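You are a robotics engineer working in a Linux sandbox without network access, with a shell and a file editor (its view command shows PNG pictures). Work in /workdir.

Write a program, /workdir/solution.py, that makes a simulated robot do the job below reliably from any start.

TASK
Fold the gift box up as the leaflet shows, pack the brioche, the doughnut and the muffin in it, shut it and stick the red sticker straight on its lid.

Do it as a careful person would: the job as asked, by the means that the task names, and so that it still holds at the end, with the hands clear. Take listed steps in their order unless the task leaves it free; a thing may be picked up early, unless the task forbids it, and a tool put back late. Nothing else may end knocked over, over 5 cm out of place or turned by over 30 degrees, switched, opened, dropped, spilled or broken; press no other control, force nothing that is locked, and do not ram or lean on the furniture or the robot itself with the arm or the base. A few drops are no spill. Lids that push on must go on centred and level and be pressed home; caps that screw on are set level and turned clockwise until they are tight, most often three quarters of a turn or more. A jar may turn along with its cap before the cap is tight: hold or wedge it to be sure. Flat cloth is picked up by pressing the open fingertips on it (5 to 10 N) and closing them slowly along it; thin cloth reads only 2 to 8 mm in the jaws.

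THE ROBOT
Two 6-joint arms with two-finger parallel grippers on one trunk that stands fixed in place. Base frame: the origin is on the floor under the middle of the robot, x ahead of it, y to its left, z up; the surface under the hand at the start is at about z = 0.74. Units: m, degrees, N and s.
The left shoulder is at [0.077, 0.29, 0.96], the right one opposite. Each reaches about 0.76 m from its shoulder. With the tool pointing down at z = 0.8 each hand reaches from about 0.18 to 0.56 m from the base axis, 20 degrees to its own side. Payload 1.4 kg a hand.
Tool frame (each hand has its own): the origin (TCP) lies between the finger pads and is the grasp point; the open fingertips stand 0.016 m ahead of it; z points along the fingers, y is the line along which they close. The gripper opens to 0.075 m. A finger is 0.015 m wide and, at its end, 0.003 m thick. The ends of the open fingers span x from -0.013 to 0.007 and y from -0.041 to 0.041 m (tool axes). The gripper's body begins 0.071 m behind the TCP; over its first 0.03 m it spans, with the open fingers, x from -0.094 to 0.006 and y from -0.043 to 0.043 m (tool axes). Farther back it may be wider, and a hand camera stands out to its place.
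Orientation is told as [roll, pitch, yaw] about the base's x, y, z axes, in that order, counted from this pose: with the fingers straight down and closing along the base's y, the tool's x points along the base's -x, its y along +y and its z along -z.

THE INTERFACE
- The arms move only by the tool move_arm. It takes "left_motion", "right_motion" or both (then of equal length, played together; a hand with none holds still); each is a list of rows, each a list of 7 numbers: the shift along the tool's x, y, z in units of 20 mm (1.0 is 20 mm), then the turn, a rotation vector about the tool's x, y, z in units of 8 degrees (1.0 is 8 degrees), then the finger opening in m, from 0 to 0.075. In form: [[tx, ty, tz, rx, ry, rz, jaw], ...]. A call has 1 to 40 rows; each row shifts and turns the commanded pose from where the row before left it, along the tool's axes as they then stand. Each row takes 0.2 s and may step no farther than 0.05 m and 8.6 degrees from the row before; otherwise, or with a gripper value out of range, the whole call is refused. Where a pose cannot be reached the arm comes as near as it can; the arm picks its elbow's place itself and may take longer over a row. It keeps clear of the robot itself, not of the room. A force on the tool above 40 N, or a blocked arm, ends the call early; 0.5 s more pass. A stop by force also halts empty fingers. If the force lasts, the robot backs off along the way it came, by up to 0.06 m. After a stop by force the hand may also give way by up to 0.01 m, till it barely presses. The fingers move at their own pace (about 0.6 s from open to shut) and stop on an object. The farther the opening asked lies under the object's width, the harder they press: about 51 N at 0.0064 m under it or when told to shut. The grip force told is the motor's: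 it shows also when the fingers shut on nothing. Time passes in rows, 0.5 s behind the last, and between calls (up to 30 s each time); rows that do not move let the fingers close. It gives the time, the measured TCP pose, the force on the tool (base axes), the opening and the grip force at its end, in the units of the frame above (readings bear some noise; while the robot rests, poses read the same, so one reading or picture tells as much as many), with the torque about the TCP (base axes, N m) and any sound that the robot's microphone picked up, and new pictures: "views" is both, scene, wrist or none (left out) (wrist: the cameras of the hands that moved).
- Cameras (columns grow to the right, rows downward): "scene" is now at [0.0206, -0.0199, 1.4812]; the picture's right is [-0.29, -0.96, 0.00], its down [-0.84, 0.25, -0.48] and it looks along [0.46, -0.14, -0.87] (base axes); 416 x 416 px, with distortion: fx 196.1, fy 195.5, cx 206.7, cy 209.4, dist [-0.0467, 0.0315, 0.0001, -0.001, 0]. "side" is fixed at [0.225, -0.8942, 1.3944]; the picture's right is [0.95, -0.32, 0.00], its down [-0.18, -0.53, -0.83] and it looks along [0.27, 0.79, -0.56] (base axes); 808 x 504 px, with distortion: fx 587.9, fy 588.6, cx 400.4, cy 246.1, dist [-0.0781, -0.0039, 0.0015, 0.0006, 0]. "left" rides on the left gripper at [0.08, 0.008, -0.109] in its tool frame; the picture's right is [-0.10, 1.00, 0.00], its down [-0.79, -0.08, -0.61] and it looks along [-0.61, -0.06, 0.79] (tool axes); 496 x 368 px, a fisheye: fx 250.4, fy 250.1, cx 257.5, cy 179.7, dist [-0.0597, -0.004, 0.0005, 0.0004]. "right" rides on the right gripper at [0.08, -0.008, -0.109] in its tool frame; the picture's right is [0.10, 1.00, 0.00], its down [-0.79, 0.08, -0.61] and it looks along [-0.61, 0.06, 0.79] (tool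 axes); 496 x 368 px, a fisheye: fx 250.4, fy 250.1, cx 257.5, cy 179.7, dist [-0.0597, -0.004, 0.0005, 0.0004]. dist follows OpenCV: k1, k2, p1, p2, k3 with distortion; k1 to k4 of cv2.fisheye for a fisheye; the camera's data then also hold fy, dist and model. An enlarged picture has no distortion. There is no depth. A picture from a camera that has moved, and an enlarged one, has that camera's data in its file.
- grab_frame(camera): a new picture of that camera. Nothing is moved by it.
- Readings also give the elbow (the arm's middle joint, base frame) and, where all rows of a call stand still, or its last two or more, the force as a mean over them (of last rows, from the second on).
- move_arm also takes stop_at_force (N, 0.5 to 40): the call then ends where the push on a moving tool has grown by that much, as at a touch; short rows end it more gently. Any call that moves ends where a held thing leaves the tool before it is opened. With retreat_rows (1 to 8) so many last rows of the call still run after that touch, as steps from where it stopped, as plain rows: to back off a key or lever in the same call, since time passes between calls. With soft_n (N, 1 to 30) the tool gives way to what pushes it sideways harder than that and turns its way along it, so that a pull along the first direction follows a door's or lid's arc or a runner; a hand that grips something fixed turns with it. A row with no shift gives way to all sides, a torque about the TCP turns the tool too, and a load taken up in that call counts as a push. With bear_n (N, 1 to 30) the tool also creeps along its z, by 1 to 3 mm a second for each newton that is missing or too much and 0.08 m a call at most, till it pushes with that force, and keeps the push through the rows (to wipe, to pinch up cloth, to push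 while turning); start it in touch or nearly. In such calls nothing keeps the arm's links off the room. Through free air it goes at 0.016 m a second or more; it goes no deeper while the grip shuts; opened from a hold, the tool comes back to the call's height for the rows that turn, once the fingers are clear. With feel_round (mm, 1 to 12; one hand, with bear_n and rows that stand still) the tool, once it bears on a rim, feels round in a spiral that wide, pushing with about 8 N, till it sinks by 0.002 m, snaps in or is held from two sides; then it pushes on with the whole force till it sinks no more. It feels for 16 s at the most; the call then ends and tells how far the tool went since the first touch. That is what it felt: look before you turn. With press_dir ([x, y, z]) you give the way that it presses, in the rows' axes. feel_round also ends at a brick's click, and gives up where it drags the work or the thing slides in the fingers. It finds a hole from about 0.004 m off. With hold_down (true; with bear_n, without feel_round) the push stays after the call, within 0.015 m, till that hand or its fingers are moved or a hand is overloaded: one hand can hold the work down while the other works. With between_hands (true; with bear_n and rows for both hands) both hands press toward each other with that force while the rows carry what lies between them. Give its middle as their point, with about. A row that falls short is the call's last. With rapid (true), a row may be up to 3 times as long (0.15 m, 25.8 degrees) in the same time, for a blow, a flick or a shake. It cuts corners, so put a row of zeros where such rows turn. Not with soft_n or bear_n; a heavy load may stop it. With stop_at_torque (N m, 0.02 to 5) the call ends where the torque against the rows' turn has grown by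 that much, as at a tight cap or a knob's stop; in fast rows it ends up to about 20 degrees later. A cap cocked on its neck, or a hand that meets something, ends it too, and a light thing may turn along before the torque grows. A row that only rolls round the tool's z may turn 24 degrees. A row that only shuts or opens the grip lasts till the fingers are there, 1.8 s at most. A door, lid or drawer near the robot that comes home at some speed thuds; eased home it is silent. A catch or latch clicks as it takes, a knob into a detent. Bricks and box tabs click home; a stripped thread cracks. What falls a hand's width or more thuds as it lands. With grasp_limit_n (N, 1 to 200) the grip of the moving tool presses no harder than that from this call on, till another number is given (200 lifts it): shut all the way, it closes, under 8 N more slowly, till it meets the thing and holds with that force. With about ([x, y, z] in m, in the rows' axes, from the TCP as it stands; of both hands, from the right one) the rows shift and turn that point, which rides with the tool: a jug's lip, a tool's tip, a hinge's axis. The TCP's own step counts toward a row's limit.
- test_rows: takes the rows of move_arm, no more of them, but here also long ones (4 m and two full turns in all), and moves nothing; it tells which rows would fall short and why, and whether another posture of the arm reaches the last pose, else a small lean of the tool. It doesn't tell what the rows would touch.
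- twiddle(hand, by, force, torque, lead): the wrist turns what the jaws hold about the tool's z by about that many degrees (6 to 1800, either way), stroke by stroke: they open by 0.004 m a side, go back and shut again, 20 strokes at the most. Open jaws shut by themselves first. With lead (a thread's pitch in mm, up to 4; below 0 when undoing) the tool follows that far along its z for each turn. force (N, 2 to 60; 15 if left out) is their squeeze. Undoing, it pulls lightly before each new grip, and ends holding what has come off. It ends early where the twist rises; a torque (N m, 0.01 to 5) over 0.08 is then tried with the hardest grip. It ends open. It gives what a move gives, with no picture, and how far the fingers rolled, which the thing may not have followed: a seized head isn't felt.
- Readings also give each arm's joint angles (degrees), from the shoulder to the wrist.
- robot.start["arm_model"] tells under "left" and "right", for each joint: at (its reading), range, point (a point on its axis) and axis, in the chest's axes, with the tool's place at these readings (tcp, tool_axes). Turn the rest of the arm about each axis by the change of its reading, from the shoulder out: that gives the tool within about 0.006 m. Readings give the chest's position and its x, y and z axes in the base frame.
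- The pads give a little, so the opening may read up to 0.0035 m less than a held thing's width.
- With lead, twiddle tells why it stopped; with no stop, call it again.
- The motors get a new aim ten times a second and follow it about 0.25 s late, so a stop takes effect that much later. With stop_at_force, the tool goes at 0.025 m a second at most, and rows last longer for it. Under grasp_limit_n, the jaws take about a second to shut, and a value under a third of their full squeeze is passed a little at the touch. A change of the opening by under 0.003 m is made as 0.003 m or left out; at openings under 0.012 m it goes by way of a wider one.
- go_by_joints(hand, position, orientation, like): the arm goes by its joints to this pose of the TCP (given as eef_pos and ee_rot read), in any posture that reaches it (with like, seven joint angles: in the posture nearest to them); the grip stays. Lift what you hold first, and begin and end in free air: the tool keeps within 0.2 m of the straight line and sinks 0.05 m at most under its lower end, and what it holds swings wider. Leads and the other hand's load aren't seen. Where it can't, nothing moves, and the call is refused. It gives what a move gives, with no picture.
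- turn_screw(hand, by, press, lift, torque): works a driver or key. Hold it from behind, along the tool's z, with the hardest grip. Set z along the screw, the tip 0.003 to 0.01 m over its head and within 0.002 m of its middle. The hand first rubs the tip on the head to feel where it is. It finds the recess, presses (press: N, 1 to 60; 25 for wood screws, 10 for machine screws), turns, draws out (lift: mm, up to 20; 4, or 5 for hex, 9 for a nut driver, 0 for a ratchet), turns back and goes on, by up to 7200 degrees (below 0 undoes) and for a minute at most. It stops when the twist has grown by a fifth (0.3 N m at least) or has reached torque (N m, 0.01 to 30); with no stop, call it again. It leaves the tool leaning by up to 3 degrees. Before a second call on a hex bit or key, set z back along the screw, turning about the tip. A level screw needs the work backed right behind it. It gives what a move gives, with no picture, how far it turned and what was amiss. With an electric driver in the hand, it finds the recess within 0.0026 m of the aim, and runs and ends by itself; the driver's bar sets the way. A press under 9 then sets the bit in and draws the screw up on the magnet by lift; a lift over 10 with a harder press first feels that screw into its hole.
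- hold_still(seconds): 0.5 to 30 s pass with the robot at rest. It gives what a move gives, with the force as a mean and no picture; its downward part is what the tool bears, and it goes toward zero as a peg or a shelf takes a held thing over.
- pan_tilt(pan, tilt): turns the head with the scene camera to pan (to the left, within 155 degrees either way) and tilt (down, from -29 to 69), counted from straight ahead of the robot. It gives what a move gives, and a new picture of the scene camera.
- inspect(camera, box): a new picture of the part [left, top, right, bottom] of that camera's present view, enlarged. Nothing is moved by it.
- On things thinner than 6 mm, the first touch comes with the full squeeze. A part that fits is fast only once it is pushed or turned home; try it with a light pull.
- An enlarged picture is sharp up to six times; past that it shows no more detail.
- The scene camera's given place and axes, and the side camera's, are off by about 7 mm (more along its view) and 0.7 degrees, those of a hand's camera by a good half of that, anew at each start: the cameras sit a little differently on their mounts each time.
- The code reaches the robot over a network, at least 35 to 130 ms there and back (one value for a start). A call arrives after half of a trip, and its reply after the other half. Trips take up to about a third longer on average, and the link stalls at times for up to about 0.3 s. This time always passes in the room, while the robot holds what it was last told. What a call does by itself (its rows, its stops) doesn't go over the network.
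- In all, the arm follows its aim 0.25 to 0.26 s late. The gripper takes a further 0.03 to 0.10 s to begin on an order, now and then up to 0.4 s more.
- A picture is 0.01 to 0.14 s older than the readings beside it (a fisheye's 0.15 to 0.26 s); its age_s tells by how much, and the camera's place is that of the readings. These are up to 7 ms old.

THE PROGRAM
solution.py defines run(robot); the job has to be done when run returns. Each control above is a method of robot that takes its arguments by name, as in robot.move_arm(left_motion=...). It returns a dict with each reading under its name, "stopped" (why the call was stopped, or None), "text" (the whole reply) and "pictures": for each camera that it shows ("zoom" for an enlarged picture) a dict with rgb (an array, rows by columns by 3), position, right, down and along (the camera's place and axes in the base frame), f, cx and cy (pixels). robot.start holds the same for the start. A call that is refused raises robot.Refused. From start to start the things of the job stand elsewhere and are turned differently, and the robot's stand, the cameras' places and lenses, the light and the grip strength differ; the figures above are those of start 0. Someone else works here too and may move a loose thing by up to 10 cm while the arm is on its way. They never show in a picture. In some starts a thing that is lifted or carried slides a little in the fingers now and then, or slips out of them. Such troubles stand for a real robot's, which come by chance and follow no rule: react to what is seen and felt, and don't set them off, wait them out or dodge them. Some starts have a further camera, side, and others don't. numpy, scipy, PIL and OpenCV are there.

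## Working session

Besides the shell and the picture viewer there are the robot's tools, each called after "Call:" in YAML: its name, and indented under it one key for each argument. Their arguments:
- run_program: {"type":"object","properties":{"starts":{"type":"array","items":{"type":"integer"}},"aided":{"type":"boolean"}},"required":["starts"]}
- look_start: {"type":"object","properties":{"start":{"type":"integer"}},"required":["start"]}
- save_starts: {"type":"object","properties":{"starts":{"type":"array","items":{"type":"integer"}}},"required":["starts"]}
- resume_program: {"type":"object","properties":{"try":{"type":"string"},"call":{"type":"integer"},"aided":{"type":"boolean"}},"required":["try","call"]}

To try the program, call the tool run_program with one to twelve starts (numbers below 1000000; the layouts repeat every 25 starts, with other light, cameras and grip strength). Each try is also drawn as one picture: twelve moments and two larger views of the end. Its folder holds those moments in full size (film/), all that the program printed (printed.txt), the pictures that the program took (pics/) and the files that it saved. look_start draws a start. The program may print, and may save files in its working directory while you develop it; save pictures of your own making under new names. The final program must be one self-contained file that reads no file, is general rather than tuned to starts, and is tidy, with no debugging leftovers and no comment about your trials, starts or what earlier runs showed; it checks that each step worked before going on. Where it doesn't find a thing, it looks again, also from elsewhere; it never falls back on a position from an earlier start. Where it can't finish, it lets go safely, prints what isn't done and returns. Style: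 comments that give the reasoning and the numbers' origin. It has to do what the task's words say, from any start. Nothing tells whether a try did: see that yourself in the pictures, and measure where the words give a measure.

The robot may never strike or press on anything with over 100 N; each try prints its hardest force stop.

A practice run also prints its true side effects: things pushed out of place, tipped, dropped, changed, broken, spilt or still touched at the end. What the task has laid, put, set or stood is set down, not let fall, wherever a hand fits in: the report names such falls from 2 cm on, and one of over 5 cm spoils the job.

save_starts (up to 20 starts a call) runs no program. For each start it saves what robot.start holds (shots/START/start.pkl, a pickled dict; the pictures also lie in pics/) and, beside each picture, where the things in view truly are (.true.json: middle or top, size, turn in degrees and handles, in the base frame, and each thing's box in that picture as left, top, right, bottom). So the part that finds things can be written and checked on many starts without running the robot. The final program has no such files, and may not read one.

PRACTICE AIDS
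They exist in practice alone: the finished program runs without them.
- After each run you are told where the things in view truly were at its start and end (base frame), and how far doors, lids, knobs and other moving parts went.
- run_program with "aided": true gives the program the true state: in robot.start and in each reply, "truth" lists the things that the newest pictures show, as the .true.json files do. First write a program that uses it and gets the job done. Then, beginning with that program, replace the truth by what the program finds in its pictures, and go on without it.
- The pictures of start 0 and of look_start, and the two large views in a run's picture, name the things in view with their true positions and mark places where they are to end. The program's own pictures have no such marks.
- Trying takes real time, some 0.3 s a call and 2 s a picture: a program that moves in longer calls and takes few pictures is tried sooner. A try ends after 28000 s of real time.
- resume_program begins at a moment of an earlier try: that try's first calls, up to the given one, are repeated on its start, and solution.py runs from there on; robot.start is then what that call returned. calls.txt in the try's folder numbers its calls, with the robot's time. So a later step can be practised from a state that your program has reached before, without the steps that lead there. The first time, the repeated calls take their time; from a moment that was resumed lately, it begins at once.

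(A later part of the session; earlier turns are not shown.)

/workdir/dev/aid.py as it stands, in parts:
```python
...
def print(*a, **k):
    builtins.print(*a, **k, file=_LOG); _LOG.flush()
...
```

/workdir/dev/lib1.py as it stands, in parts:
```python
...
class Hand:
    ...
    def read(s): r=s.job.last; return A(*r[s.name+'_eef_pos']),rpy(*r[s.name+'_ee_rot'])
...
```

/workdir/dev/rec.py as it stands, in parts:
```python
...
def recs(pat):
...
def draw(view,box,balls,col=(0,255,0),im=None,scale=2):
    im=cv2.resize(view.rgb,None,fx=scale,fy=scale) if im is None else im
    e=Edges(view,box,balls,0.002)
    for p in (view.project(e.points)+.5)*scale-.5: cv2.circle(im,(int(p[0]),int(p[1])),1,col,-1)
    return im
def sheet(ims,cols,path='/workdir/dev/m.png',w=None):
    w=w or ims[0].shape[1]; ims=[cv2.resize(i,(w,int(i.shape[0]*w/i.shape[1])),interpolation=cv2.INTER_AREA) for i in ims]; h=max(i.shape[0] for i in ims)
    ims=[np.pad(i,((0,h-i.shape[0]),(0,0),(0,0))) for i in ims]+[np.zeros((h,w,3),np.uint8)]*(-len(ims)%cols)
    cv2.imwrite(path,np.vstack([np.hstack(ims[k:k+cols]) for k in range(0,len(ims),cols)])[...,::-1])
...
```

```bash
cd /workdir && cat src/e_walls.py src/i_job.py
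```

```text
# ---------------------------------------------------------------- the front and back walls
#
# A crease springs back by a good third, so each panel is bent far beyond where it is to stay:
# held at an angle for some seconds, it comes to rest at 0.63 times (angle - 7).

def pinch_aim(box, side, roll, press=0):
    """One fingertip presses on the base while the other pad carries the front wall's edge up."""
    now = box.angles["front"]
    inner = 70 - 56.2 * cos(now)
    # The edge keeps its place on the pad, since the pad's friction is far above the wall's slope.
    angle = roll + np.degrees(np.arcsin(min(0.95, sin(now) + inner / 56.2 * sin(roll))))
    jaw = inner * cos(roll) + 56.2 * cos(angle - roll)
    R = tool(sin(roll) * U + cos(roll) * W, side * U)
    return aim(box, (inner - 52, 35 * side, 1.5), R, jaw, side, -press * W)


def over_aim(box, side, press=0, at=15):
    """The open jaws upright across the front wall's edge. They push so many mm inward of their middle."""
    start = pinch_aim(box, side, 0)
    tips = box.local(start.p) - 16 * W - 2.5 * U
    return aim(box, tips, box.R.T @ start.R, 75, 0, -press * W, at=tips + at * U)


def lifting_aims(side):
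    lifted = Box(ORIGIN.R, ORIGIN.p, {"front": 20})
    return [(side, over_aim(ORIGIN, side, 24)), (side, over_aim(ORIGIN, side).backed(0.03)), (side, pinch_aim(lifted, side, 36))]


def tipping_aim(box, side, tip_up, front, depth=32, jaw=0, press=0):
    """The front wall so many mm deep in the jaws, while the base is tipped up about the back crease."""
    R = rot(V, tip_up + front) @ tool(-cos(38) * U + sin(38) * side * V, side * W)
    tip = box.on("front", depth - 108, 100 * side, base=-tip_up, front=front)
    return aim(box, tip, R, jaw, 0, -press * W, at=82 * U + 90 * side * V)


def grasp_aim(box, side, jaw=0):
    """The front wall in the jaws. A wall that is still near the table is drawn up as they close."""
    tip_up, front = -box.angles["base"], box.angles["front"]
    return tipping_aim(box, side, tip_up, front if tip_up > 15 else max(front, 66), jaw=jaw)


def pin_aim(box, side, force=0):
    """Shut fingers press the back wall on the table, leaning out of the front wall's way."""
    return aim(box, (84, 98 * side, 1.5), tool(W + 0.5 * side * V, -side * U), 0, 0, -force * W)


def tipping_aims(side):
    pin = pin_aim(ORIGIN, -side)
    return [(side, tipping_aim(ORIGIN, side, 0, 66, jaw=62).backed(0.05), pin), (side, tipping_aim(ORIGIN, side, 78, 26), pin),
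            (side, tipping_aim(ORIGIN, side, 55, 0, 74, 75), pin), (-side, pin)]


class Walls(Mover):
    def slide(self, target):
        """Drags the flat blank or the shut box towards a place under a fingertip of each hand, by 50 degrees at most."""
        box, room = self.box, Room(self.obstacles())
        places = route(box, target, self.shape(), self.obstacles())[:14]
        p, R = np.array([place.p for place in places]), np.array([place.R for place in places])
        # A big panel would spread the push to its corners, where the table's friction has more lever.
        spots, height, press, leans = [(78, 135), (0, 145), (0, 203), (165, 128), (-78, 135)], 1.5, 6, (0.15, 0.4, 0.7)
        if box.angles["lid"] > 80:
            spots, height, press = [(-25, 92), (25, 92)], 57.5, 3
        elif box.angles["front"] > 3:
            spots, leans = spots[:-1], leans[:-1]

        def presses(side, spot, lean):
            tips = p + R @ vec(*spot, height) / 1000
            # The soft arm has to be told of the table's friction, or it would stay 20 mm behind.
            pushes = [-press * W] + [press * (0.66 * unit(b - a + 1e-9) - W) for a, b in zip(tips, tips[1:])]
            path = [press_aim(side, tip, tips.mean(0), lean, push) for tip, push in zip(tips, pushes)]
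            return path, min(15, self.hands[side].ease_of(path, room).min()) - 8 * lean

        def merit(pair):
            (left, left_ease), (right, right_ease) = pair
            # The hands are widest some 120 mm behind the TCP.
            apart = min(a.backed(0.12).p[1] - b.backed(0.12).p[1] for a, b in zip(left, right))
            return min(left_ease, right_ease, (apart - 0.21) * 300) + 10 * np.linalg.norm(left[0].p - right[0].p)

        options = [[presses(side, (u, k * v), lean) for u, v in spots for k in (1, -1) for lean in leans] for side in self.hands]
        best = max(product(*options), key=merit)
        paths = {hand: path for hand, (path, _) in zip(self.hands.values(), best)}
        self.note(f"spots {[box.local(path[0].p)[:2].round().tolist() for path in paths.values()]} {merit(best):.0f}")
        self.park(self.hands[-1])
        for hand, path in paths.items():
            self.approach(hand, path[0], 0.025)
            hand.move(path[0].backed(0.008))
            hand.settle()
        self.move({hand: [path[0].backed(0), *path] for hand, path in paths.items()}, step=0.015)
        self.box = places[-1]
        self.note("slid", self.hands[1])
        self.move({hand: [path[-1].moved(0.04 * W)] for hand, path in paths.items()}, step=0.015)
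        self.survey()

    def slide_to(self, aims):
        """Slides the box to where the hands reach the aims."""
        for _ in range(7):
            target = self.make_room(self.shape(), aims)
            if same_place(target, self.box):
                break
            self.slide(target)

    def lift_front(self, hand):
        """One lift of the front wall, from over it. Each leaves it higher, so that the next gets a better grip."""
        box, side = self.box, hand.side
        flat, start = box.angles["front"] < 4, over_aim(box, side)
        self.approach(hand, start)
        hand.move(start.backed(0.008))
        hand.settle()
        self.look(hand)
        # A push that began in the air would swing the soft wrist aside.
        hand.move(start.backed(-0.002), step=0.004)
        at = 15 if box.angles["front"] < 5 else 33
        hand.move(over_aim(box, side, 24, at), step=0.01)
        for _ in range(2 * flat):
            # The outer fingertip has to be on the table, 1.5 mm lower than the inner one, to catch the edge.
            high = hand.tip(-side)[2] - hand.tip(side)[2] + 1.5
            self.note(f"high {high:.1f}")
            if high > 0.7:
                at -= min(6 * high, 18)
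                hand.move(over_aim(box, side, 24, at))
        hand.grip(0, 9)
        self.note("shut", hand)
        hand.move(*[pinch_aim(box, side, roll, 22).opened(0) for roll in np.linspace(0, 22 if flat else 36, 8)[1:]], step=0.01)
        self.note("rolled", hand)
        if not flat:
            self.wait(2)
        hand.jaw = min(0.075, hand.width() + 0.003)
        hand.move(hand.goal.moved(0.005 * W).opened(hand.jaw), start.moved(0.05 * W + 0.005 * box.R[:, 0]))

    def clear_blank(self):
        self.find_pastries()
        for lift in (12, 12, 0, 22, 0, 12, 0):
            on_it = [name for name, place in self.pastries.items() if self.off_card(place) < 0.02]
            if not on_it:
                return
            self.pull_free(max(on_it, key=lambda name: self.pastries[name][1]), lift)
        raise Trouble("a pastry clings to the blank")

    def raise_front(self):
        self.survey(front=(0, 75))
        self.clear_blank()
        side = self.best_side(self.shape(), lifting_aims)
        for lifts in range(12):
            # From 26 degrees on a finger fits under the wall; more is safer.
            if self.box.angles["front"] > (40 if lifts < 7 else 26):
                return
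            if lifts % 3 == 0:
                # Each lift drags the blank a few mm. If the wall still lies flat, the other hand tries.
                side *= -1 if lifts and self.box.angles["front"] < 4 else 1
                self.slide_to(lifting_aims(side))
                self.calibrate_hands()
                self.park(self.hands[-side])
            self.lift_front(self.hands[side])
            self.survey(front=(0, 75))
        raise Trouble("the front wall stays down")

    def grasp_front(self, hand):
        start = grasp_aim(self.box, hand.side, 62).moved(self.box.R @ vec(-0.004, 0, -0.002))
        self.approach(hand, start, 0.05)
        hand.move(start)
        hand.settle()
        hand.move(grasp_aim(self.box, hand.side), step=0.002, grip=15)
        self.pinch(hand)
        self.note("grasped", hand)

    def pin_back(self, hand):
        at = lambda *args: pin_aim(self.box, hand.side, *args)
        self.approach(hand, at(), 0.025)
        hand.move(at().backed(0.006))
        hand.settle()
        hand.move(at(), at(12), step=0.01)

    def bend_back(self, hand):
        """Nothing gets a grip on the flat lid, so the base is turned over it, by the front wall."""
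        side, other, angles = hand.side, self.hands[-hand.side], self.box.angles
        at = lambda *args, **more: tipping_aim(self.box, side, *args, **more)
        bent = angles["back"] - angles["base"]
        if bent < 15:
            self.park(hand)
            self.pin_back(other)
            self.grasp_front(hand)
        else:
            self.grasp_front(hand)
            hand.move(at(bent, max(angles["front"], 66 - bent)), step=0.015)
            angles.update(base=-bent, back=0)
            self.carry(hand, self.station(self.shape(), tipping_aims(side)[1:])[0], self.shape())
            self.pin_back(other)
        hand.move(*[at(*way) for way in ((12, 66), (28, 57), (45, 46), (62, 36), (78, 26)) if way[0] > bent - 10], step=0.015)
        self.box.angles.update(base=-40, back=0, front=50)
        hand.settle(most=3)
        self.wait(3)
        self.note("first", hand)
        self.check_grip(hand)
        # The front crease would give before the back one goes farther, so the jaws now take the base with it.
        hand.lag = np.zeros(6)
        hand.move(at(60, 30), at(42, 33))
        hand.grip(75)
        self.box.angles.update(base=-36, front=52)
        self.glance(base=(-60, -15), front=(30, 80))
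        self.note(f"rest {self.box.angles['base']:.0f} {self.box.angles['front']:.0f}", hand)
        # The open jaws come in 18 degrees steeper than the base lies, to pass on both sides of it.
        hand.move(at(np.clip(18 - self.box.angles["base"], 40, 62), 0, 74, 75), step=0.015)
        hand.settle()
        self.note("deep", hand)
        self.pinch(hand, 15)
        hand.move(at(70, 0, 74), grip=200)
        self.box.angles.update(base=-65, front=5)
        self.glance(base=(-80, -20), front=(0, 70))
        self.note(f"70: {self.box.angles['base']:.0f} {self.box.angles['front']:.0f}", hand)
        if self.box.angles["front"] > 25 and self.box.angles["base"] > -55:
            self.box.angles.update(base=-30, front=55)
            raise Trouble(f"the {hand.name} hand does not have the base")
        other.move(other.goal.backed(0.03), step=0.015)
        self.box.angles.update(base=-80, front=15)
        self.park(other)
        hand.move(at(88, 0, 74))
        aims = [(side, tipping_aim(ORIGIN, side, tip_up, 0, 74)) for tip_up in (88, 153)]
        self.carry(hand, self.station(self.shape(), aims)[0], self.shape())
        hand.move(at(95, 0, 74, press=6), at(120, 0, 74, press=6), at(140, 0, 74, press=8), at(151, 0, 74, press=9))
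        hand.settle([W], 5, 0.004, 1)
        self.wait(6)
        self.note("held", hand)
        hand.lag = np.zeros(6)
        hand.move(at(120, 0, 74, press=4), at(90, 0, 74, press=1))
        hand.grip(60)
        self.note("open", hand)
        hand.move(at(88, 15, 32, 60), step=0.015)
        self.pinch(hand)
        self.note("shallow", hand)

    def set_front(self, hand):
        """Lays the base down again, which lifts the lid, and bends the front wall for good."""
        side = hand.side
        at = lambda *args, **more: tipping_aim(self.box, side, *args, **more)
        tipped = self.box.angles["base"] < -15
        aims = [(side, tipping_aim(ORIGIN, side, *way)) for way in ((0, 88), (0, 136), (88, 0))[:2 + tipped]]
        aims += [(holder, hold_aim(ORIGIN, holder)) for holder in self.hands]
        self.carry(hand, self.station(self.shape(base=0, front=88, back=0), aims)[0], self.shape())
        hand.move(*[at(60, 30), at(30, 60)] * tipped, at(0, 88, press=3), step=0.02)
        self.box.angles.update(base=0, front=80, back=63, lid=3)
        hand.settle([W])
        self.note("down", hand)
        hand.move(at(0, 100, press=5), at(0, 118, press=6), at(0, 136, press=7))
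        hand.settle([W], 4, 0.003, 1)
        self.wait(5)
        self.note("over", hand)
        hand.lag = np.zeros(6)
        hand.move(at(0, 110, press=4), at(0, 82, press=1))
        hand.grip(40)
        hand.move(hand.goal.moved(0.045 * W))
        self.park(hand)

    def raise_back(self):
        self.survey(base=(-96, 0), back=(0, 90), front=(0, 100))
        angles = self.box.angles
        # Either the base or the lid lies on the table.
        angles["base" if angles["back"] > -angles["base"] else "back"] = 0
        if angles["back"] - angles["base"] < 15:
            angles.update(base=0, back=0)
            hand = self.hands[self.best_side(self.shape(), tipping_aims)]
            self.slide_to(tipping_aims(hand.side))
        else:
            hand = self.handiest(lambda side: [grasp_aim(self.box, side, 62).backed(0.05), grasp_aim(self.box, side)])
        # The lid's weight opens the crease by 20 degrees when it is the lid that stands up.
        if angles["back"] < 52 and angles["base"] > -76:
            self.bend_back(hand)
        else:
            self.grasp_front(hand)
        self.set_front(hand)
        self.survey(back=(0, 90), front=(45, 100), lid=(-9, 24))
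        if self.box.angles["back"] < 52 or self.box.angles["front"] < 65:
            raise Trouble("the front and back walls do not stand")


# ---------------------------------------------------------------- the job

class Job(Labeller):
    def work(self):
        """Does the steps in their order. Each looks for itself at what is still to do, so it can be tried again."""
        steps = [("find the things", self.get_bearings), ("raise the front wall", self.raise_front),
                 ("raise the back wall", self.raise_back), ("build the side walls", self.build_sides),
                 ("pack the pastries", self.pack_pastries), ("bend the lid's wings", self.bend_wings),
                 ("shut the lid", self.shut), ("stick the sticker on", self.label)]
        for done, (what, step) in enumerate(steps):
            for attempt in range(6):
                self.note_step(done, what, attempt)
                try:
                    step()
                    break
                except Trouble as why:
                    print(f"Trying to {what}: {why}.")
                    self.note_trouble()
                    self.release()
            else:
                print("Not done: " + "; ".join(what for what, _ in steps[done:]) + ".")
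                return
        print("Done.")


def run(robot):
    Job(robot).work()
```

```bash
cd /workdir && cat src/g_lid.py src/h_sticker.py
```

```text
# ---------------------------------------------------------------- packing and shutting

def tuck_aim(box, side, angle, jaw=0, press=0):
    """The tuck flap 25 mm deep in the jaws."""
    tip = box.on("tuck", 235, 30 * side, tuck=angle)
    R = leaning(side, 20, 90 - box.angles["back"] - box.angles["lid"] - angle, 1)
    return aim(box, tip, R, jaw, 0, -press * W, at=box.on("lid", 209.3, 30 * side))


def wing_aim(box, side, angle, off=3):
    """The front finger on the outside of a wing, and the rear finger behind the lid."""
    name = "wing" + SIDE_NAME[side]
    tip = box.on(name, 160, 143 * side, -off, **{name: angle})
    jaw = box.on("lid", 160, 0)[0] - tip[0] + np.interp(angle, (90, 140), (12, 4))
    return aim(box, tip, leaning(side, 52), np.clip(jaw, 20, 70), side)


def backstop_aim(box, side, off=0, force=0):
    """The flat side of the shut fingers behind the back wall; the hand lies out past the lid."""
    R = rot(W, -side * 3) @ rot(U, -side * 62) @ tool(W, V)
    return aim(box, (58.5 + off, 42 * side, 36), R, 0, 0, -force * U)


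def tucking_aim(box, side, lid, tuck, off=1):
    """The front fingertip on the outside of the tuck flap and the rear one on the lid. The forces
    are those of the two creases."""
    tip = box.on("tuck", 240, -35 * side, -off, lid=lid, tuck=tuck)
    push = np.interp(tuck, (45, 110), (0, 2.5)) * rot(V, -lid - tuck) @ -U + lid / 28 * rot(V, -lid) @ -U
    R = leaning(side, 15, -np.clip(lid - 32, 0, 36), 1)
    return aim(box, tip, R, np.interp(tuck, (60, 100), (50, 36)), -side, push)


def lid_aim(box, side, lid, press=0, lean=5, jaw=60):
    """The rear finger on the lid, and the front finger clear of the box."""
    return aim(box, box.on("lid", 183, -35 * side, -1, lid=lid), leaning(side, 15, -lean, 1), jaw, side, -press * W)


def shutting_aims(shape, side):
    stop = backstop_aim(shape, -side, 14)
    alone = [tuck_aim(shape, side, 0, 50).backed(0.045), tuck_aim(shape, side, 84)]
    paired = [tucking_aim(shape, side, 0, 45, 10).backed(0.035), tucking_aim(shape, side, 52, 103),
              tucking_aim(shape, side, 70, 106), lid_aim(shape, side, 72), lid_aim(shape, side, 90)]
    return [(side, goal) for goal in alone] + [(side, goal, stop) for goal in paired] + [(-side, stop), (-side, stop.backed(0.03))]


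class Lid(Sides):
    def pack(self, name):
        """Puts a pastry in the farthest free place: the box is 220 mm long inside, a pastry takes 66."""
        hand, box = self.hands[1], self.box
        v = max(range(-66, 67, 3), key=lambda v: min([62] + [abs(v - taken) for taken in self.packed.values()]))
        self.take(name)
        # The pastry passes 12 mm over the wall.
        hand.travel(pastry_aim(box.world((-25, 170, 0)), heading(box.R), 66 + hand.laden[2]))
        hand.move(pastry_aim(box.world((-15, v, 0)), heading(box.R), 68 + hand.laden[2]))
        self.look(hand)
        self.set_down(box.world((-5, v, 0)), heading(box.R), 1.5)
        self.note("packed", hand, name)

    def pack_pastries(self):
        self.survey()
        self.find_pastries()
        shape = self.shape()
        aims = [(1, pastry_aim(shape.world((-5, v, 0)), 0, height, 58)) for v in (-66, 66) for height in (0, 70)]
        aims += [(side, goal) for side in self.hands for goal in (wing_aim(shape, side, 0, 20), hold_aim(shape, side))]
        if self.pastries and not same_place(self.make_room(shape, aims), self.box):
            self.move_box(self.holder(), shape, aims)
        for hand in self.hands.values():
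            self.let_go(hand)
        for _ in range(5):
            self.search_pastries()
            if self.pastries:
                self.pack(min(self.pastries, key=lambda name: self.pastries[name][0]))
                self.find_pastries()
                self.survey()
        if len(self.packed) < len(PASTRIES):
            raise Trouble("not in the box: " + ", ".join(PASTRIES.keys() - self.packed.keys()))

    def holder(self):
        """The hand that holds the box, else the one that reaches it best."""
        holding = [hand for hand in self.hands.values() if hand.holding]
        return holding[0] if holding else self.handiest(lambda side: [hold_aim(self.box, side, 40).backed(0.045), hold_aim(self.box, side)])

    def bend_wing(self, hand):
        box, side = self.box, hand.side
        name = "wing" + SIDE_NAME[side]
        at = lambda *args: wing_aim(box, side, *args)
        self.approach(hand, at(box.angles[name], 20), 0.035)
        start = box.angles[name]
        hand.move(at(start, 20))
        hand.settle()
        hand.move(*[at(angle) for angle in (*np.arange(start, 90, 12), 100, 113, 126, 140)], step=0.012)
        # Only a wing that is squeezed flat on the lid springs back no farther than square.
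        squeezed = hand.grip(0, 15)
        self.wait(0.5)
        self.note("squeezed", hand)
        hand.move(*[at(angle) for angle in (140, 120, 100, 80)], at(80).backed(0.045), step=0.015)
        self.park(hand)
        # Lid and wing together read 4 to 6 mm.
        box.angles[name] = 95
        self.survey(**{name: (80, 110) if 3 < squeezed < 9 else (0, 85)})

    def bend_wings(self):
        self.survey(wing_left=(0, 110), wing_right=(0, 110))
        for side in (1, -1) * 2:
            if self.box.angles["wing" + SIDE_NAME[side]] < 86:
                shape = self.shape()
                goals = [wing_aim(shape, side, angle, 20).backed(0.035) for angle in (0, 80)] + [wing_aim(shape, side, 140)]
                aims = [(side, goal, hold_aim(shape, -side)) for goal in goals]
                self.move_box(self.hands[-side], shape, aims + [(side, hold_aim(shape, side))])
                self.survey(lid=(-6, 15))
                self.bend_wing(self.hands[side])
        if min(self.box.angles["wing_left"], self.box.angles["wing_right"]) < 80:
            raise Trouble("the lid's wings do not stay bent")

    def bend_tuck(self, hand):
        """Bends the tuck flap only half way: its spring against the front wall is all that keeps the lid shut."""
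        box, side = self.box, hand.side
        self.approach(hand, tuck_aim(box, side, box.angles["tuck"], 50), 0.045)
        start = box.angles["tuck"]
        hand.move(tuck_aim(box, side, start, 50))
        hand.settle()
        self.pinch(hand)
        hand.move(*[tuck_aim(box, side, angle, press=6) for angle in np.linspace(start, 84, 11)])
        hand.settle()
        self.wait(3)
        self.note("bent", hand)
        hand.lag = np.zeros(6)
        hand.move(*[tuck_aim(box, side, angle, press=press) for angle, press in ((68, 5), (56, 3), (45, 0))])
        hand.grip(30)
        hand.move(hand.goal.backed(0.04))
        box.angles["tuck"] = 45
        self.park(hand)
        self.survey(tuck=(0, 80))

    def tuck_in(self, hand):
        """Brings the lid down with the tuck flap held in, while the other hand keeps the box from sliding away."""
        box, side, other = self.box, hand.side, self.hands[-hand.side]
        at = lambda *args, **more: tucking_aim(box, side, *args, **more)
        stop = lambda *args: backstop_aim(box, -side, *args)
        self.approach(other, stop(14))
        other.move(stop(10), stop(3), step=0.015)
        other.settle()
        lid, tuck = box.angles["lid"], box.angles["tuck"]
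        self.approach(hand, at(lid, tuck, off=10), 0.035, lid=(lid - 9, lid + 9), tuck=(30, 80))
        lid, tuck = box.angles["lid"], box.angles["tuck"]
        hand.move(at(lid, tuck, off=8))
        hand.settle()
        hand.move(*[at(angle, tuck + 12) for angle in np.linspace(lid, 48, 6)], step=0.015)
        other.move(stop(0))
        hand.settle()
        self.note("48", hand)
        # The flap's edge reaches the front wall's top at 56 degrees; by then it must be over 100 to pass inside.
        for lid, tuck in ((50, 76), (51, 92), (52, 103), (53, 108), (57, 108), (61, 108), (65, 108), (70, 106)):
            self.move({hand: [at(lid, tuck)], other: [stop(0, (tuck - 60) / 30)]}, step=0.008)
            self.note(f"{lid} {tuck}", hand)
            hand.catch_up(most=3)
            other.catch_up()
            if lid == 53:
                box.angles.update(lid=lid, tuck=tuck)
                self.look(hand, lid=(47, 59), tuck=(96, 114))
        # Under 62 degrees the flap would jump out over the wall, so the lid goes well down before the jaws open.
        hand.lag, other.lag = np.zeros(6), np.zeros(6)
        self.move({hand: [lid_aim(box, side, 76, 3, 22, 36), lid_aim(box, side, 80, 3.5, 10, 42)], other: [stop(1), stop(2)]}, step=0.008)
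        self.note("80", hand)
        self.press_lid(hand)
        other.move(stop(15), stop(15).backed(0.05))
        self.park(other)

    def press_lid(self, hand):
        """The longer the lid is held down, the less its crease pulls it open again."""
        box, side = self.box, hand.side
        hand.move(lid_aim(box, side, 83, 4), lid_aim(box, side, 90, 6), step=0.008)
        self.wait(6)
        self.note("90", hand)
        hand.move(lid_aim(box, side, 90).moved(0.06 * W), step=0.012)
        box.angles.update(lid=90, tuck=88)
        self.park(hand)

    def shut(self):
        # Seen edge-on, a tuck flap that has been bent might be taken for a flat one.
        self.survey(lid=(0, 93), tuck=(35 * (self.box.angles["tuck"] > 32), 100))
        if self.box.angles["lid"] > 86:
            return
        shape = self.shape(lid=0)
        side = self.best_side(shape, lambda side: shutting_aims(shape, side))
        # Under a lid that leans farther, no hand gets at the front wall.
        if self.box.angles["lid"] < 10:
            self.move_box(self.holder(), shape, shutting_aims(shape, side))
            self.let_go(self.holder())
        for _ in range(2):
            if self.box.angles["tuck"] < 32:
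                self.survey(lid=(-6, 15))
                self.bend_tuck(self.hands[side])
        if self.box.angles["lid"] < 72:
            self.tuck_in(self.hands[side])
        else:
            # Only a tuck flap that is inside keeps the lid so low.
            self.approach(self.hands[side], lid_aim(self.box, side, self.box.angles["lid"]))
            self.press_lid(self.hands[side])
        self.survey(lid=(30, 93))
        if self.box.angles["lid"] < 86:
            raise Trouble("the lid does not stay shut")


# ---------------------------------------------------------------- the sticker

def tab_aim(frame, hold, u, z, jaw=0):
    """The lower fingertip near the sticker's end. The jaws slope by 45 degrees, since the arm cannot
    come in flatter at every feeder; hold tells the camera's side and how the hand leans sideways."""
    side, lean = hold
    return aim(frame, (u, 0, z), rot(V, -45) @ rot(U, lean) @ tool(W, side * U), jaw, -side)


def lid_top(box):
    return Box(box.R, box.world((0, 0, 57.5)))


def dab_aim(box, u, v, z=0, force=0):
    """The left hand's shut fingers on the shut lid."""
    return aim(lid_top(box), (u, v, z), leaning(1, 35, 0, 1), 0, 0, -force * W)


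def sticking_aims(box, hold):
    tab = lambda u, z: tab_aim(lid_top(box), hold, u, z)
    aims = [(-1, tab(0, 60)), (-1, tab(-17, 5), dab_aim(box, 20, 0)), (-1, tab(-50, 5)), (1, dab_aim(box, 80, 50, 35), tab(0, 50))]
    return aims + [(1, dab_aim(box, u, -20)) for u in (25, -25)]


class Labeller(Lid):
    def best_hold(self):
        """The hold with which the right hand reaches both the feeder and, at some place, the lid best."""
        room, costs = Room(self.fixed), {}
        for hold in product((1, -1), range(-45, 46, 15)):
            at = lambda *args: tab_aim(self.sticker, hold, *args)
            margin = self.hands[-1].ease_of([at(-34, -12, 36).backed(0.04), at(-18, 5), at(-40, 80)], room).min()
            costs[hold] = max(18 - margin, 0)**2 / 20 + (hold[1] / 15)**2
        holds = sorted(costs, key=costs.get)[:6]
        return min(holds, key=lambda hold: costs[hold] + self.station(self.shape(), sticking_aims(ORIGIN, hold))[1])

    def spot_sticker(self, hand, frame, shift, degrees):
        """The sticker's frame as the hand's camera sees it."""
        seen, share = fit_sticker(self.hand_view(hand), frame, self.balls(), shift, degrees)
        self.note(f"sticker {frame.local(seen.p)} {np.degrees(rotvec(frame.R.T @ seen.R))} {share:.2f}")
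        if share < 0.5:
            raise Trouble(f"the {hand.name} camera does not find the sticker")
        return seen

    def take_sticker(self, hold):
        """Takes the sticker by the 24 mm that stand out over the feeder's edge, and peels it off."""
        hand, frame = self.hands[-1], self.sticker
        at = lambda *args: tab_aim(frame, hold, *args)
        hand.travel(at(-34, -12, 36).backed(0.04))
        frame = self.spot_sticker(hand, frame, 0.012, 3)
        hand.move(at(-36, -12, 36).backed(0.01))
        hand.settle()
        frame = self.spot_sticker(hand, frame, 0.004, 1.5)
        hand.move(at(-36, -12, 36), at(-26, -12, 36), step=0.01)
        hand.settle()
        hand.move(at(-21, -3, 18), at(-18.5, 5, 4), step=0.004)
        hand.grip(0)
        hand.laden = hold
        hand.move(at(-24, 20), step=0.004)
        hand.move(at(-25, 50), at(-40, 80), step=0.008)
        self.note("off", hand, "red sticker")

    def place_sticker(self):
        hand, other, box = self.hands[-1], self.hands[1], self.box
        hold, lid, dab = hand.laden, lid_top(box), lambda *args: dab_aim(box, *args)
        self.approach(hand, tab_aim(lid, hold, 0, 60), 0)
        hand.move(tab_aim(lid, hold, 0, 50))
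        hand.settle()
        self.approach(other, dab(80, 50, 35), 0)
        # The sticker hangs straight on from the pads, with 18 of its 70 mm between them.
        R = lid.R @ rot(V, 45)
        hanging = Box(R, lid.world((0, 0, 50)) + 0.017 * R[:, 0])
        seen = self.spot_sticker(other, hanging, (0.008, 0.008, 0.003), (2, 8, 6))
        self.note("over", hand, "red sticker")
        along, aside, _ = hanging.local(seen.p)
        # Seen nearly edge-on, its twist is known only roughly, so half of it is made up for.
        frame, free = Box(lid.R @ rot(W, -heading(R.T @ seen.R) / 2), lid.world((0, -aside, 0))), 52 + along
        # With its far edge on the lid, the sticker rolls down in an arc that keeps its length.
        arc = [tab_aim(frame, hold, 35 - free * reach, free * height)
               for reach, height in ((0.7, 0.85), (0.7, 0.7), (0.81, 0.55), (0.9, 0.37), (0.95, 0.19), (0.98, 0.1))]
        hand.move(arc[0])
        hand.settle()
        hand.move(*arc[1:], step=0.004)
        # The glue holds on to the lower finger too, so the other hand presses the far end down meanwhile.
        other.move(dab(25, 20, 20), dab(20, 0, 10), dab(20, 0), dab(20, 0, 0, 4), step=0.012)
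        hand.laden = None
        hand.move(tab_aim(frame, hold, 35 - free, 4, 12), step=0.003)
        hand.move(tab_aim(frame, hold, -50, 5, 12), tab_aim(frame, hold, -55, 30, 12), step=0.006)
        self.note("out", hand, "red sticker")
        self.park(hand)

    def press_sticker(self):
        """The box would slide under a wipe, so the sticker is pressed on spot by spot."""
        hand, dab = self.hands[1], lambda *args: dab_aim(self.box, *args)
        if not hand.goal.wrench.any():
            self.approach(hand, dab(0, 0, 10))
        for u, v in ((0, 0), (-14, 0), (-28, 0), (-25, 20), (-25, -20), (10, -20), (10, 20), (29, 0)):
            hand.move(hand.goal.backed(0), hand.goal.moved(0.008 * W), dab(u, v, 8), dab(u, v), dab(u, v, 0, 4), step=0.012)
        hand.move(hand.goal.moved(0.04 * W))
        self.note("dabbed", hand, "red sticker")
        self.park(hand)

    def stuck(self):
        """Whether the head camera sees the sticker on the lid."""
        lid = lid_top(self.box)
        seen, share = fit_sticker(self.head_view(lid.p, 0.1), lid, self.balls(), (0.01, 0.01, 0.001), (1, 1, 6))
        self.note(f"stuck {lid.local(seen.p)} {heading(lid.R.T @ seen.R):.1f} {share:.2f}")
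        return share > 0.5

    def label(self):
        hand = self.hands[-1]
        if hand.laden:
            # If the sticker is still on its feeder, the jaws missed it.
            with suppress(Trouble):
                self.find_sticker()
                hand.laden = None
        self.survey()
        if not hand.laden and not self.stuck():
            self.find_sticker()
            hold = self.best_hold()
            self.note(f"hold {hold}")
            self.slide_to(sticking_aims(ORIGIN, hold))
            self.park(self.hands[1])
            self.take_sticker(hold)
            self.survey()
        if hand.laden:
            self.place_sticker()
        self.press_sticker()
        self.shut()
        if not self.stuck():
            raise Trouble("the sticker is not on the lid")
```

```bash
cd /workdir && cat dev/aid.py dev/full.py dev/mk.sh dev/lg.sh dev/s.sh dev/ed.py; ls; ls tries 2>/dev/null | tail -30
```

```text
# ================================================================ development aids
import builtins, pickle, traceback, time
np.set_printoptions(precision=1, suppress=True, linewidth=200)
_LOG = open('log.txt', 'w')
def print(*a, **k):
    builtins.print(*a, **k, file=_LOG); _LOG.flush()
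TRUE = {'front': 'front wall', 'back': 'back wall', 'lid': 'lid', 'tuck': 'tuck flap'}
for _s in ('left', 'right'):
    for _k, _n in dict(front_ear='front ear', back_ear='back ear', inner='inner wall', outer='outer wall', top='wall top', wing='lid wing').items():
        TRUE[f'{_k}_{_s}'] = f'{_s} {_n}'
def short(k): return k.replace('_left','L').replace('_right','R').replace('front_ear','fe').replace('back_ear','be')
def brief(angles, least=2.5):
    return ' '.join(f"{short(k)}={v:.0f}" for k, v in angles.items() if abs(v) > least)
def ints(a): return '[' + ' '.join('%d' % x for x in np.round(a)) + ']'
class Stop(Exception): pass
class Aided(Job):
    first, last, tries, offset = 0, 9, 4, np.zeros(3)
    def __init__(self, robot):
        self.true, self.things, self.count, self.t0 = {}, {}, 0, time.time()
        super().__init__(robot); self.absorb(robot.start)
        if 'side' in robot.start.get('pictures', {}): self.side_camera = robot.start['pictures']['side']
    def absorb(self, reply):
        for t in reply.get('truth', []): self.things[t['name']] = t
        self.true = {k: self.things['gift box ' + n]['now'] for k, n in TRUE.items() if 'gift box ' + n in self.things}
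    def call(self, name, **k):
        r = super().call(name, **k); self.absorb(r); self.count += 1
        if r.get('stopped') or 'out of reach' in r['text'] or any(w in r['text'].lower() for w in ('sound', 'click', 'heard', 'thud', 'leant')):
            print(f'#{self.count}   !!', [l[:170] for l in r['text'].split('\n') if not l.startswith(('left_', 'right_', 'chest', 'head', 'clock', 'left joints', 'right joints', 'stops so far', 'truth'))][:3])
        return r
    def true_box(self):
        t = self.things['gift box']
        R, b = rot(W, t['yaw'] + 90), t['tilt'] if t['tilt'] > 8 else 0
        return Box(R, vec(*t['centre'][:2], TABLE) - R[:, 0] * .052 * (1 - cos(b)), {**self.true, 'base': -b, 'back': self.true.get('back', 0) - b})
    def note(self, tag, h=None, thing=None):
        t = self.things.get('gift box'); s = ''
        if h: s = f'err{ints(self.box.R.T @ (h.pose()[0] - h.goal.p) * 1000)} w={h.width() * 1000:.1f} F{ints(self.box.R.T @ h.force())}'
        if t and h: s += f" box{ints(self.box.local(vec(*t['centre']) + self.offset))} {wrap(t['yaw'] + 90 - heading(self.box.R)):.0f} t{t['tilt']:.0f}"
        if thing == 'pastry' and t: thing = min(PASTRIES, key=lambda n: np.linalg.norm(vec(*self.things[n]['centre']) - h.pose()[0]))
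        if thing in self.things:
            o = self.things[thing]; s += f" | {thing[:6]} inhand{ints((vec(*o['centre']) + self.offset - h.pose()[0]) * 1000)} onbox{ints(self.true_box().local(vec(*o['centre'])))} t{o.get('tilt')}"
            if 'yaw' in o: s += f" yaw{wrap(o['yaw'] - t['yaw']):.0f}"
        print(f"#{self.count} {self.state['clock']:.0f}s", tag, s, brief(self.true) if h and not thing else '')
        if h: self.check()
    def keep(self, kind, view, **k):
        data = {n: v for n, v in view.data.items() if n != 'rgb'}; data['png'] = cv2.imencode('.png', view.rgb)[1].tobytes()
        with open('recs.pkl', 'ab') as f: pickle.dump(dict(kind=kind, count=self.count, data=data, p=view.p, R=view.R, balls=self.balls(), box=(self.box.R, self.box.p, dict(self.box.angles)), true=dict(self.true), tbox=self.things.get('gift box'), **k), f)
    def truly(self, k): return self.true_box().angles[k] if 'gift box' in self.things else 0
    def wrong(self, box, ranges): return ' '.join(f'{short(k)}={box.angles[k]:.0f}({self.truly(k):.0f})' for k in ranges)
    def note_look(self, hand, view, box, twist, after, share, ranges):
        self.keep(hand.name, view, tcp=hand.pose()[0], ranges=ranges)
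        if share < .55 or np.abs(twist[:3]).max() > .009 or any(abs(box.angles[k] - self.truly(k)) > 5 for k in ranges):
            print(f'#{self.count}   look {hand.name} share {share:.2f} d', ints(-twist[:3] * 1000), ints(-np.degrees(twist[3:])), 'sd', np.sqrt(np.diag(after)[:3]) * 1000, self.wrong(box, ranges))
    def note_survey(self, view, box, after, share, ranges):
        self.keep('scene', view, ranges=ranges); s = ''; bad = True
        if 'gift box' in self.things:
            T = self.true_box(); place = view.p + (box.p - view.p) * (TABLE - view.p[2]) / (box.p[2] - view.p[2]); d = place - T.p
            s = f'off{ints(d[:2] * 1000)} {wrap(heading(box.R) - heading(T.R)):.1f}'
            bad = np.abs(d - self.offset).max() > .004 or any(abs(box.angles[k] - self.truly(k)) > 5 for k in ranges)
            if share > .65 and np.abs(d).max() < .03: self.offset = d
        if bad or share < .7: print(f'#{self.count}   survey share {share:.2f} sd', np.sqrt(np.diag(after))[[0, 1, 5]] * 1000, 'moved', ints((box.p - self.box.p) * 1000), s, self.wrong(box, ranges))
    def note_pastry(self, view, name, place, score):
        self.keep(name, view, place=place); d = (place - self.offset - self.things[name]['centre'])[:2] * 1000 if name in self.things else np.zeros(2)
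        if score < .7 or np.abs(d).max() > 14: print(f'#{self.count}   {name} score {score:.2f} off{ints(d)}')
    def note_map(self, sights):
        for view, balls in sights: self.keep('map', view, fixed=self.fixed, mballs=balls, edge=self.edge, sticker=(self.sticker.R, self.sticker.p))
        b = self.things.get('brioche'); s = self.things.get('red sticker')
        if b and s: print(f"   edge {self.edge:.3f}({b['centre'][0] - .095:.2f}) left {self.left_edge:.3f}({b['centre'][1] + .105:.2f}) sticker off{ints((self.sticker.p - s['centre']) * 1000)} {wrap(heading(self.sticker.R) - s['yaw'] - 90):.0f}")
    def note_step(self, done, what, attempt):
        self.done = done; self.check(); print(f'== #{self.count} {self.state["clock"]:.0f}s real {time.time() - self.t0:.0f}s STEP {done} {what} try {attempt}')
        if done > self.last or attempt >= self.tries: raise Stop()
    def note_trouble(self):
        print('   at', ' < '.join(f'{f.name}:{f.lineno}' for f in traceback.extract_tb(__import__('sys').exc_info()[2])[:0:-1]), brief(self.true)); self.check()
        if self.box is not None and self.wide is not None: self.keep('trouble', self.head_view(self.box.world((30, 0, 30)), .28)); self.side()
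    def side(self, half=0.25):
        if hasattr(self, 'side_camera'):
            v = View(self.side_camera); P = self.box.world((20, 0, 50)); c, r = v.project(P); d = half * v.focal[0] / np.linalg.norm(P - v.p)
            self.call('inspect', camera='side', box=[int(max(0, c - d)), int(max(0, r - .62 * d)), int(min(807, c + d)), int(min(503, r + .62 * d))])
    def check(self):
        d = {k: v for k, v in self.__dict__.items() if k not in ('robot', 'hands', 't0')}
        d['state'] = {k: v for k, v in self.state.items() if k != 'pictures'}
        def pack(v):
            if isinstance(v, View): return ('@View', dict(v.__dict__, data={**v.data, 'rgb': None}, rgb=[0] * len(v.rgb)))
            return ('@' + type(v).__name__, v.__dict__) if isinstance(v, (Aim, Box)) else v
        d = {k: pack(v) for k, v in d.items()}
        if 'side_camera' in d: d['side_camera'] = {**d['side_camera'], 'rgb': None}
        hands = {s: {k: pack(v) for k, v in h.__dict__.items() if k != 'job'} for s, h in self.hands.items()}
        pickle.dump((d, hands), open(f'ck_{self.count}.pkl', 'wb'))
    def restore(self, run, count):
        def unpack(v):
            if isinstance(v, tuple) and len(v) == 2 and isinstance(v[0], str) and v[0][0] == '@':
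                o = object.__new__(globals()[v[0][1:]]); o.__dict__.update(v[1]); return o
            return v
        d, hands = pickle.load(open(f'/workdir/runs/{run}/ck_{count}.pkl', 'rb'))
        self.__dict__.update({k: unpack(v) for k, v in d.items() if k not in ('first', 'last', 'tries')})
        for s, h in hands.items(): self.hands[s].__dict__.update({k: unpack(v) for k, v in h.items()})
    def go_on(self):
        for name in ('get_bearings', 'raise_front', 'raise_back', 'build_sides', 'pack_pastries', 'bend_wings', 'shut')[:self.done]: setattr(type(self), name, lambda self: None)
        self.work()
def run(robot):
    j = Aided(robot)
    try: experiment(j, j.hands[1], j.hands[-1])
    except Stop: pass
    except Exception: print('CRASH', ' < '.join(f'{f.name}:{f.lineno}' for f in traceback.extract_tb(__import__('sys').exc_info()[2])[:0:-1]), traceback.format_exc().strip().split('\n')[-1])
    print(f'== END #{j.count} {j.state["clock"]:.0f}s real {time.time() - j.t0:.0f}s', brief(j.true))
def experiment(j, L, R):
    j.tries = 3
    j.work()
#!/bin/bash
cd /workdir; cat src/[a-z]_*.py dev/aid.py "$@" > solution.py; python3 -m py_compile solution.py
#!/bin/bash
# lg.sh run start [n]: step starts + n lines before each trouble
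f=/workdir/runs/$1_start$2/log.txt; n=${3:-3}
echo "--- $2: $(grep STEP $f | awk '{printf "%s@%s ", $7, $3}') $(grep -c HEAL $f) heals $(grep -E '^Done' $f)"
grep -B$n -A1 -E '^(Trying|CRASH|Not done)' $f | grep -v -E 'STEP|^--' | sed -E 's/ (fe|be|inner|outer|top)[LR]=(8[4-9]|9[0-5])\b//g; s/ (front|back)=(89|90|91)\b//g; s/:[0-9]+//g; s/ < work//; s/Trying to/T/' | cut -c1-${4:-190}
#!/bin/bash
# s.sh run start from to [width]: compact log lines between call numbers
awk -v a=$3 -v b=$4 '{ if (match($0,/#[0-9]+/)) n=substr($0,RSTART+1,RLENGTH-1)+0; if (n>=a && n<=b) print }' /workdir/runs/$1_start$2/log.txt | sed -E 's/ (fe|be|inner|outer|top)[LR]=(8[4-9]|9[0-5])\b//g; s/ (front|back)=(89|90|91)\b//g; s/^#([0-9]+) [0-9]+s/\1/; s/.*heard: /   /; s/ t0//; s/ +/ /g' | cut -c1-${5:-150}
def sub(f,a,b,n=1):
    f=f if '/' in f else '/workdir/src/'+f.removesuffix('.py')+'.py'
    s=open(f).read(); assert s.count(a)>=1,(f,a); assert n==0 or s.count(a)==n,(f,a,s.count(a)); open(f,'w').write(s.replace(a,b))
def cut(f,a,b,new):
    "replace from the start of a up to (not including) b"
    f=f if '/' in f else '/workdir/src/'+f.removesuffix('.py')+'.py'
    s=open(f).read(); assert s.count(a)==1,(f,a,s.count(a)); i=s.index(a); j=len(s) if b is None else s.index(b,i+1); open(f,'w').write(s[:i]+new+s[j:])
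__pycache__
dev
mock
pics
runs
shots
solution.py
src
start0
```

```bash
cd /workdir && ls runs | tail -20; dev/s.sh 075 5 115 160 170; sed -n 120,142p runs/075_start5/calls.txt | cut -c1-200; df -h . | tail -1
```

```text
073_start9
074_start16
075_start1
075_start11
075_start13
075_start15
075_start17
075_start22
075_start3
075_start5
075_start6
075_start7
075_start8
076_start8
077_start8
078_start8
079_start8
080_start8
081_start8
082_start8
118 high -0.4 
118 high -0.4 
119 shut err[2 -5 -5] w=73.8 F[-2 1 25] box[-1 0 1] -0 
120 rolled err[4 -9 -5] w=70.2 F[-1 0 23] box[-1 0 1] -0 front=28
#124 look right share 0.67 d [-2 -18 -10] [-1 2 0] sd [1.5 0.9 1.7] 
#130 look right share 0.81 d [2 12 10] [0 -1 0] sd [0.9 0.9 2.2] 
132 high 1.9 
133 high 1.0 
135 shut err[0 0 -4] w=56.2 F[-4 1 22] box[-1 0 1] -0 front=7
136 rolled err[0 -3 -5] w=55.5 F[-4 2 16] box[-1 0 1] -0 front=31
#140 look right share 0.65 d [-6 -20 -14] [-1 2 -1] sd [1.2 0.9 1.4] 
Trying to raise the front wall: the right hand cannot reach.
 at joints_for:780 < rows_to:812 < move:1026 < move:821 < lift_front:1694 < raise_front:1740 front=7
== #148 218s real 304s STEP 1 raise the front wall try 1
150 station [342. 40.] -60 cost 7.3 free 7.3 
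150 spots [[-2.0, 202.0], [166.0, -130.0]] 18 
#156 look right share 0.38 d [11 34 2] [0 0 -1] sd [0.6 0.7 2.1] 
Trying to raise the front wall: the right camera does not find the box in its place.
 at look:1190 < approach:1206 < slide:1672 < slide_to:1687 < raise_front:1737 front=7
120 184.6 s move_arm
121 186.6 s move_arm
122 186.6 s inspect
123 187.6 s move_arm
124 187.6 s grab_frame
125 187.7 s inspect
126 188.6 s move_arm
127 189.7 s move_arm
128 190.5 s move_arm
129 191.5 s move_arm
130 191.5 s grab_frame
131 193.6 s move_arm
132 196.1 s move_arm
133 196.9 s move_arm
134 197.7 s move_arm
135 203.2 s move_arm
136 205.4 s move_arm
137 207.4 s move_arm
138 207.4 s inspect
139 208.4 s move_arm
140 208.4 s grab_frame
141 208.6 s inspect
142 208.8 s inspect
/dev/vda        252G  5.4G   76G   7% /
```

```bash
cd /workdir && ls runs/075_start5 | grep -v ck_ | head; ls runs/075_start5/pics | head -5; cat dev/ck.py dev/rec.py; ls runs/075_start5 | grep ck_ | sort -t_ -k2 -n | tr '\n' ' ' | cut -c1-600
```

```text
calls.txt
film
film.png
log.txt
pics
printed.txt
recs.pkl
solution.py
000_left.json
000_left.png
000_right.json
000_right.png
000_scene.json
import sys,pickle,glob
sys.path.insert(0,'/workdir')
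exec(''.join(open(f).read() for f in sorted(glob.glob('/workdir/src/[a-z]_*.py'))))
np.set_printoptions(precision=1,suppress=True,linewidth=200)
def ck(run,n): return pickle.load(open(glob.glob(f'/workdir/runs/{run}*/ck_{n}.pkl')[0],'rb'))
def job(run,n):
    def unpack(v):
        if isinstance(v,tuple) and len(v)==2 and isinstance(v[0],str) and v[0][0]=='@':
            o=object.__new__(globals()[v[0][1:]]); o.__dict__.update(v[1]); return o
        return v
    d,hands=ck(run,n); J=object.__new__(Job); J.__dict__.update({k:unpack(v) for k,v in d.items()}); J.hands={}; J.note=lambda *a:print('   ',a[0])
    for s,h in hands.items():
        H=object.__new__(Hand); H.__dict__.update({k:unpack(v) for k,v in h.items()}); H.job=J; J.hands[s]=H
    return J
exec(open('/workdir/dev/ck.py').read())
def recs(pat):
    for d in sorted(glob.glob(f'/workdir/runs/{pat}*')):
        try: f=open(d+'/recs.pkl','rb')
        except FileNotFoundError: continue
        while True:
            try: r=pickle.load(f)
            except EOFError: break
            r['data']['rgb']=cv2.imdecode(np.frombuffer(r['data']['png'],np.uint8),1)
            v=View(r['data']); v.p,v.R=r['p'],r['R']; r['view']=v; r['run']=d.split('/')[-1]; r['box']=Box(*r['box']); yield r
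def draw(view,box,balls,col=(0,255,0),im=None,scale=2):
    im=cv2.resize(view.rgb,None,fx=scale,fy=scale) if im is None else im
    e=Edges(view,box,balls,0.002)
    for p in (view.project(e.points)+.5)*scale-.5: cv2.circle(im,(int(p[0]),int(p[1])),1,col,-1)
    return im
def sheet(ims,cols,path='/workdir/dev/m.png',w=None):
    w=w or ims[0].shape[1]; ims=[cv2.resize(i,(w,int(i.shape[0]*w/i.shape[1])),interpolation=cv2.INTER_AREA) for i in ims]; h=max(i.shape[0] for i in ims)
    ims=[np.pad(i,((0,h-i.shape[0]),(0,0),(0,0))) for i in ims]+[np.zeros((h,w,3),np.uint8)]*(-len(ims)%cols)
    cv2.imwrite(path,np.vstack([np.hstack(ims[k:k+cols]) for k in range(0,len(ims),cols)])[...,::-1])
def tb(r):
    t=r['tbox']; R,b=rot(W,t['yaw']+90),t['tilt'] if t['tilt']>8 else 0
    return Box(R,vec(*t['centre'][:2],TABLE)-R[:,0]*.052*(1-cos(b)),{**r['true'],'base':-b,'back':r['true'].get('back',0)-b})
ck_0.pkl ck_22.pkl ck_37.pkl ck_50.pkl ck_65.pkl ck_66.pkl ck_80.pkl ck_81.pkl ck_92.pkl ck_93.pkl ck_106.pkl ck_119.pkl ck_120.pkl ck_135.pkl ck_136.pkl ck_141.pkl ck_148.pkl ck_156.pkl ck_168.pkl ck_175.pkl ck_187.pkl 
```

```bash
cd /workdir && cat > /tmp/a.py <<'E'
exec(open('/workdir/dev/rec.py').read())
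import json
ims=[]
for r in recs('075_start5'):
    if r['kind'] in('right',) and r['count'] in (124,130,140):
        v=r['view']; print(r['count'], r['tcp'], {k:v.data[k] for k in v.data if k not in('rgb','png')})
        im=draw(v,r['box'],r['balls'],scale=1); ims.append(im)
sheet(ims,3)
E
python3 /tmp/a.py 2>&1 | cut -c1-600
```

```text
124 [0.3 0.1 0.8] {'position': array([0.2, 0.1, 0.9]), 'right': array([-0.5,  0.8,  0.1]), 'down': array([0.7, 0.4, 0.7]), 'along': array([ 0.5,  0.4, -0.8]), 'f': 250.4, 'cx': 257.5, 'cy': 179.7, 'fy': 250.1, 'dist': array([-0.1, -0. ,  0. ,  0. ]), 'model': 'fisheye', 'age_s': 0.232}
130 [0.3 0.1 0.8] {'position': array([0.2, 0.1, 0.9]), 'right': array([-0.5,  0.8,  0.1]), 'down': array([0.6, 0.3, 0.8]), 'along': array([ 0.6,  0.5, -0.6]), 'f': 250.4, 'cx': 257.5, 'cy': 179.7, 'fy': 250.1, 'dist': array([-0.1, -0. ,  0. ,  0. ]), 'model': 'fisheye', 'age_s': 0.22}
140 [0.3 0.1 0.8] {'position': array([0.2, 0.1, 0.9]), 'right': array([-0.5,  0.8,  0.1]), 'down': array([0.6, 0.3, 0.7]), 'along': array([ 0.6,  0.4, -0.7]), 'f': 250.4, 'cx': 257.5, 'cy': 179.7, 'fy': 250.1, 'dist': array([-0.1, -0. ,  0. ,  0. ]), 'model': 'fisheye', 'age_s': 0.228}
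```

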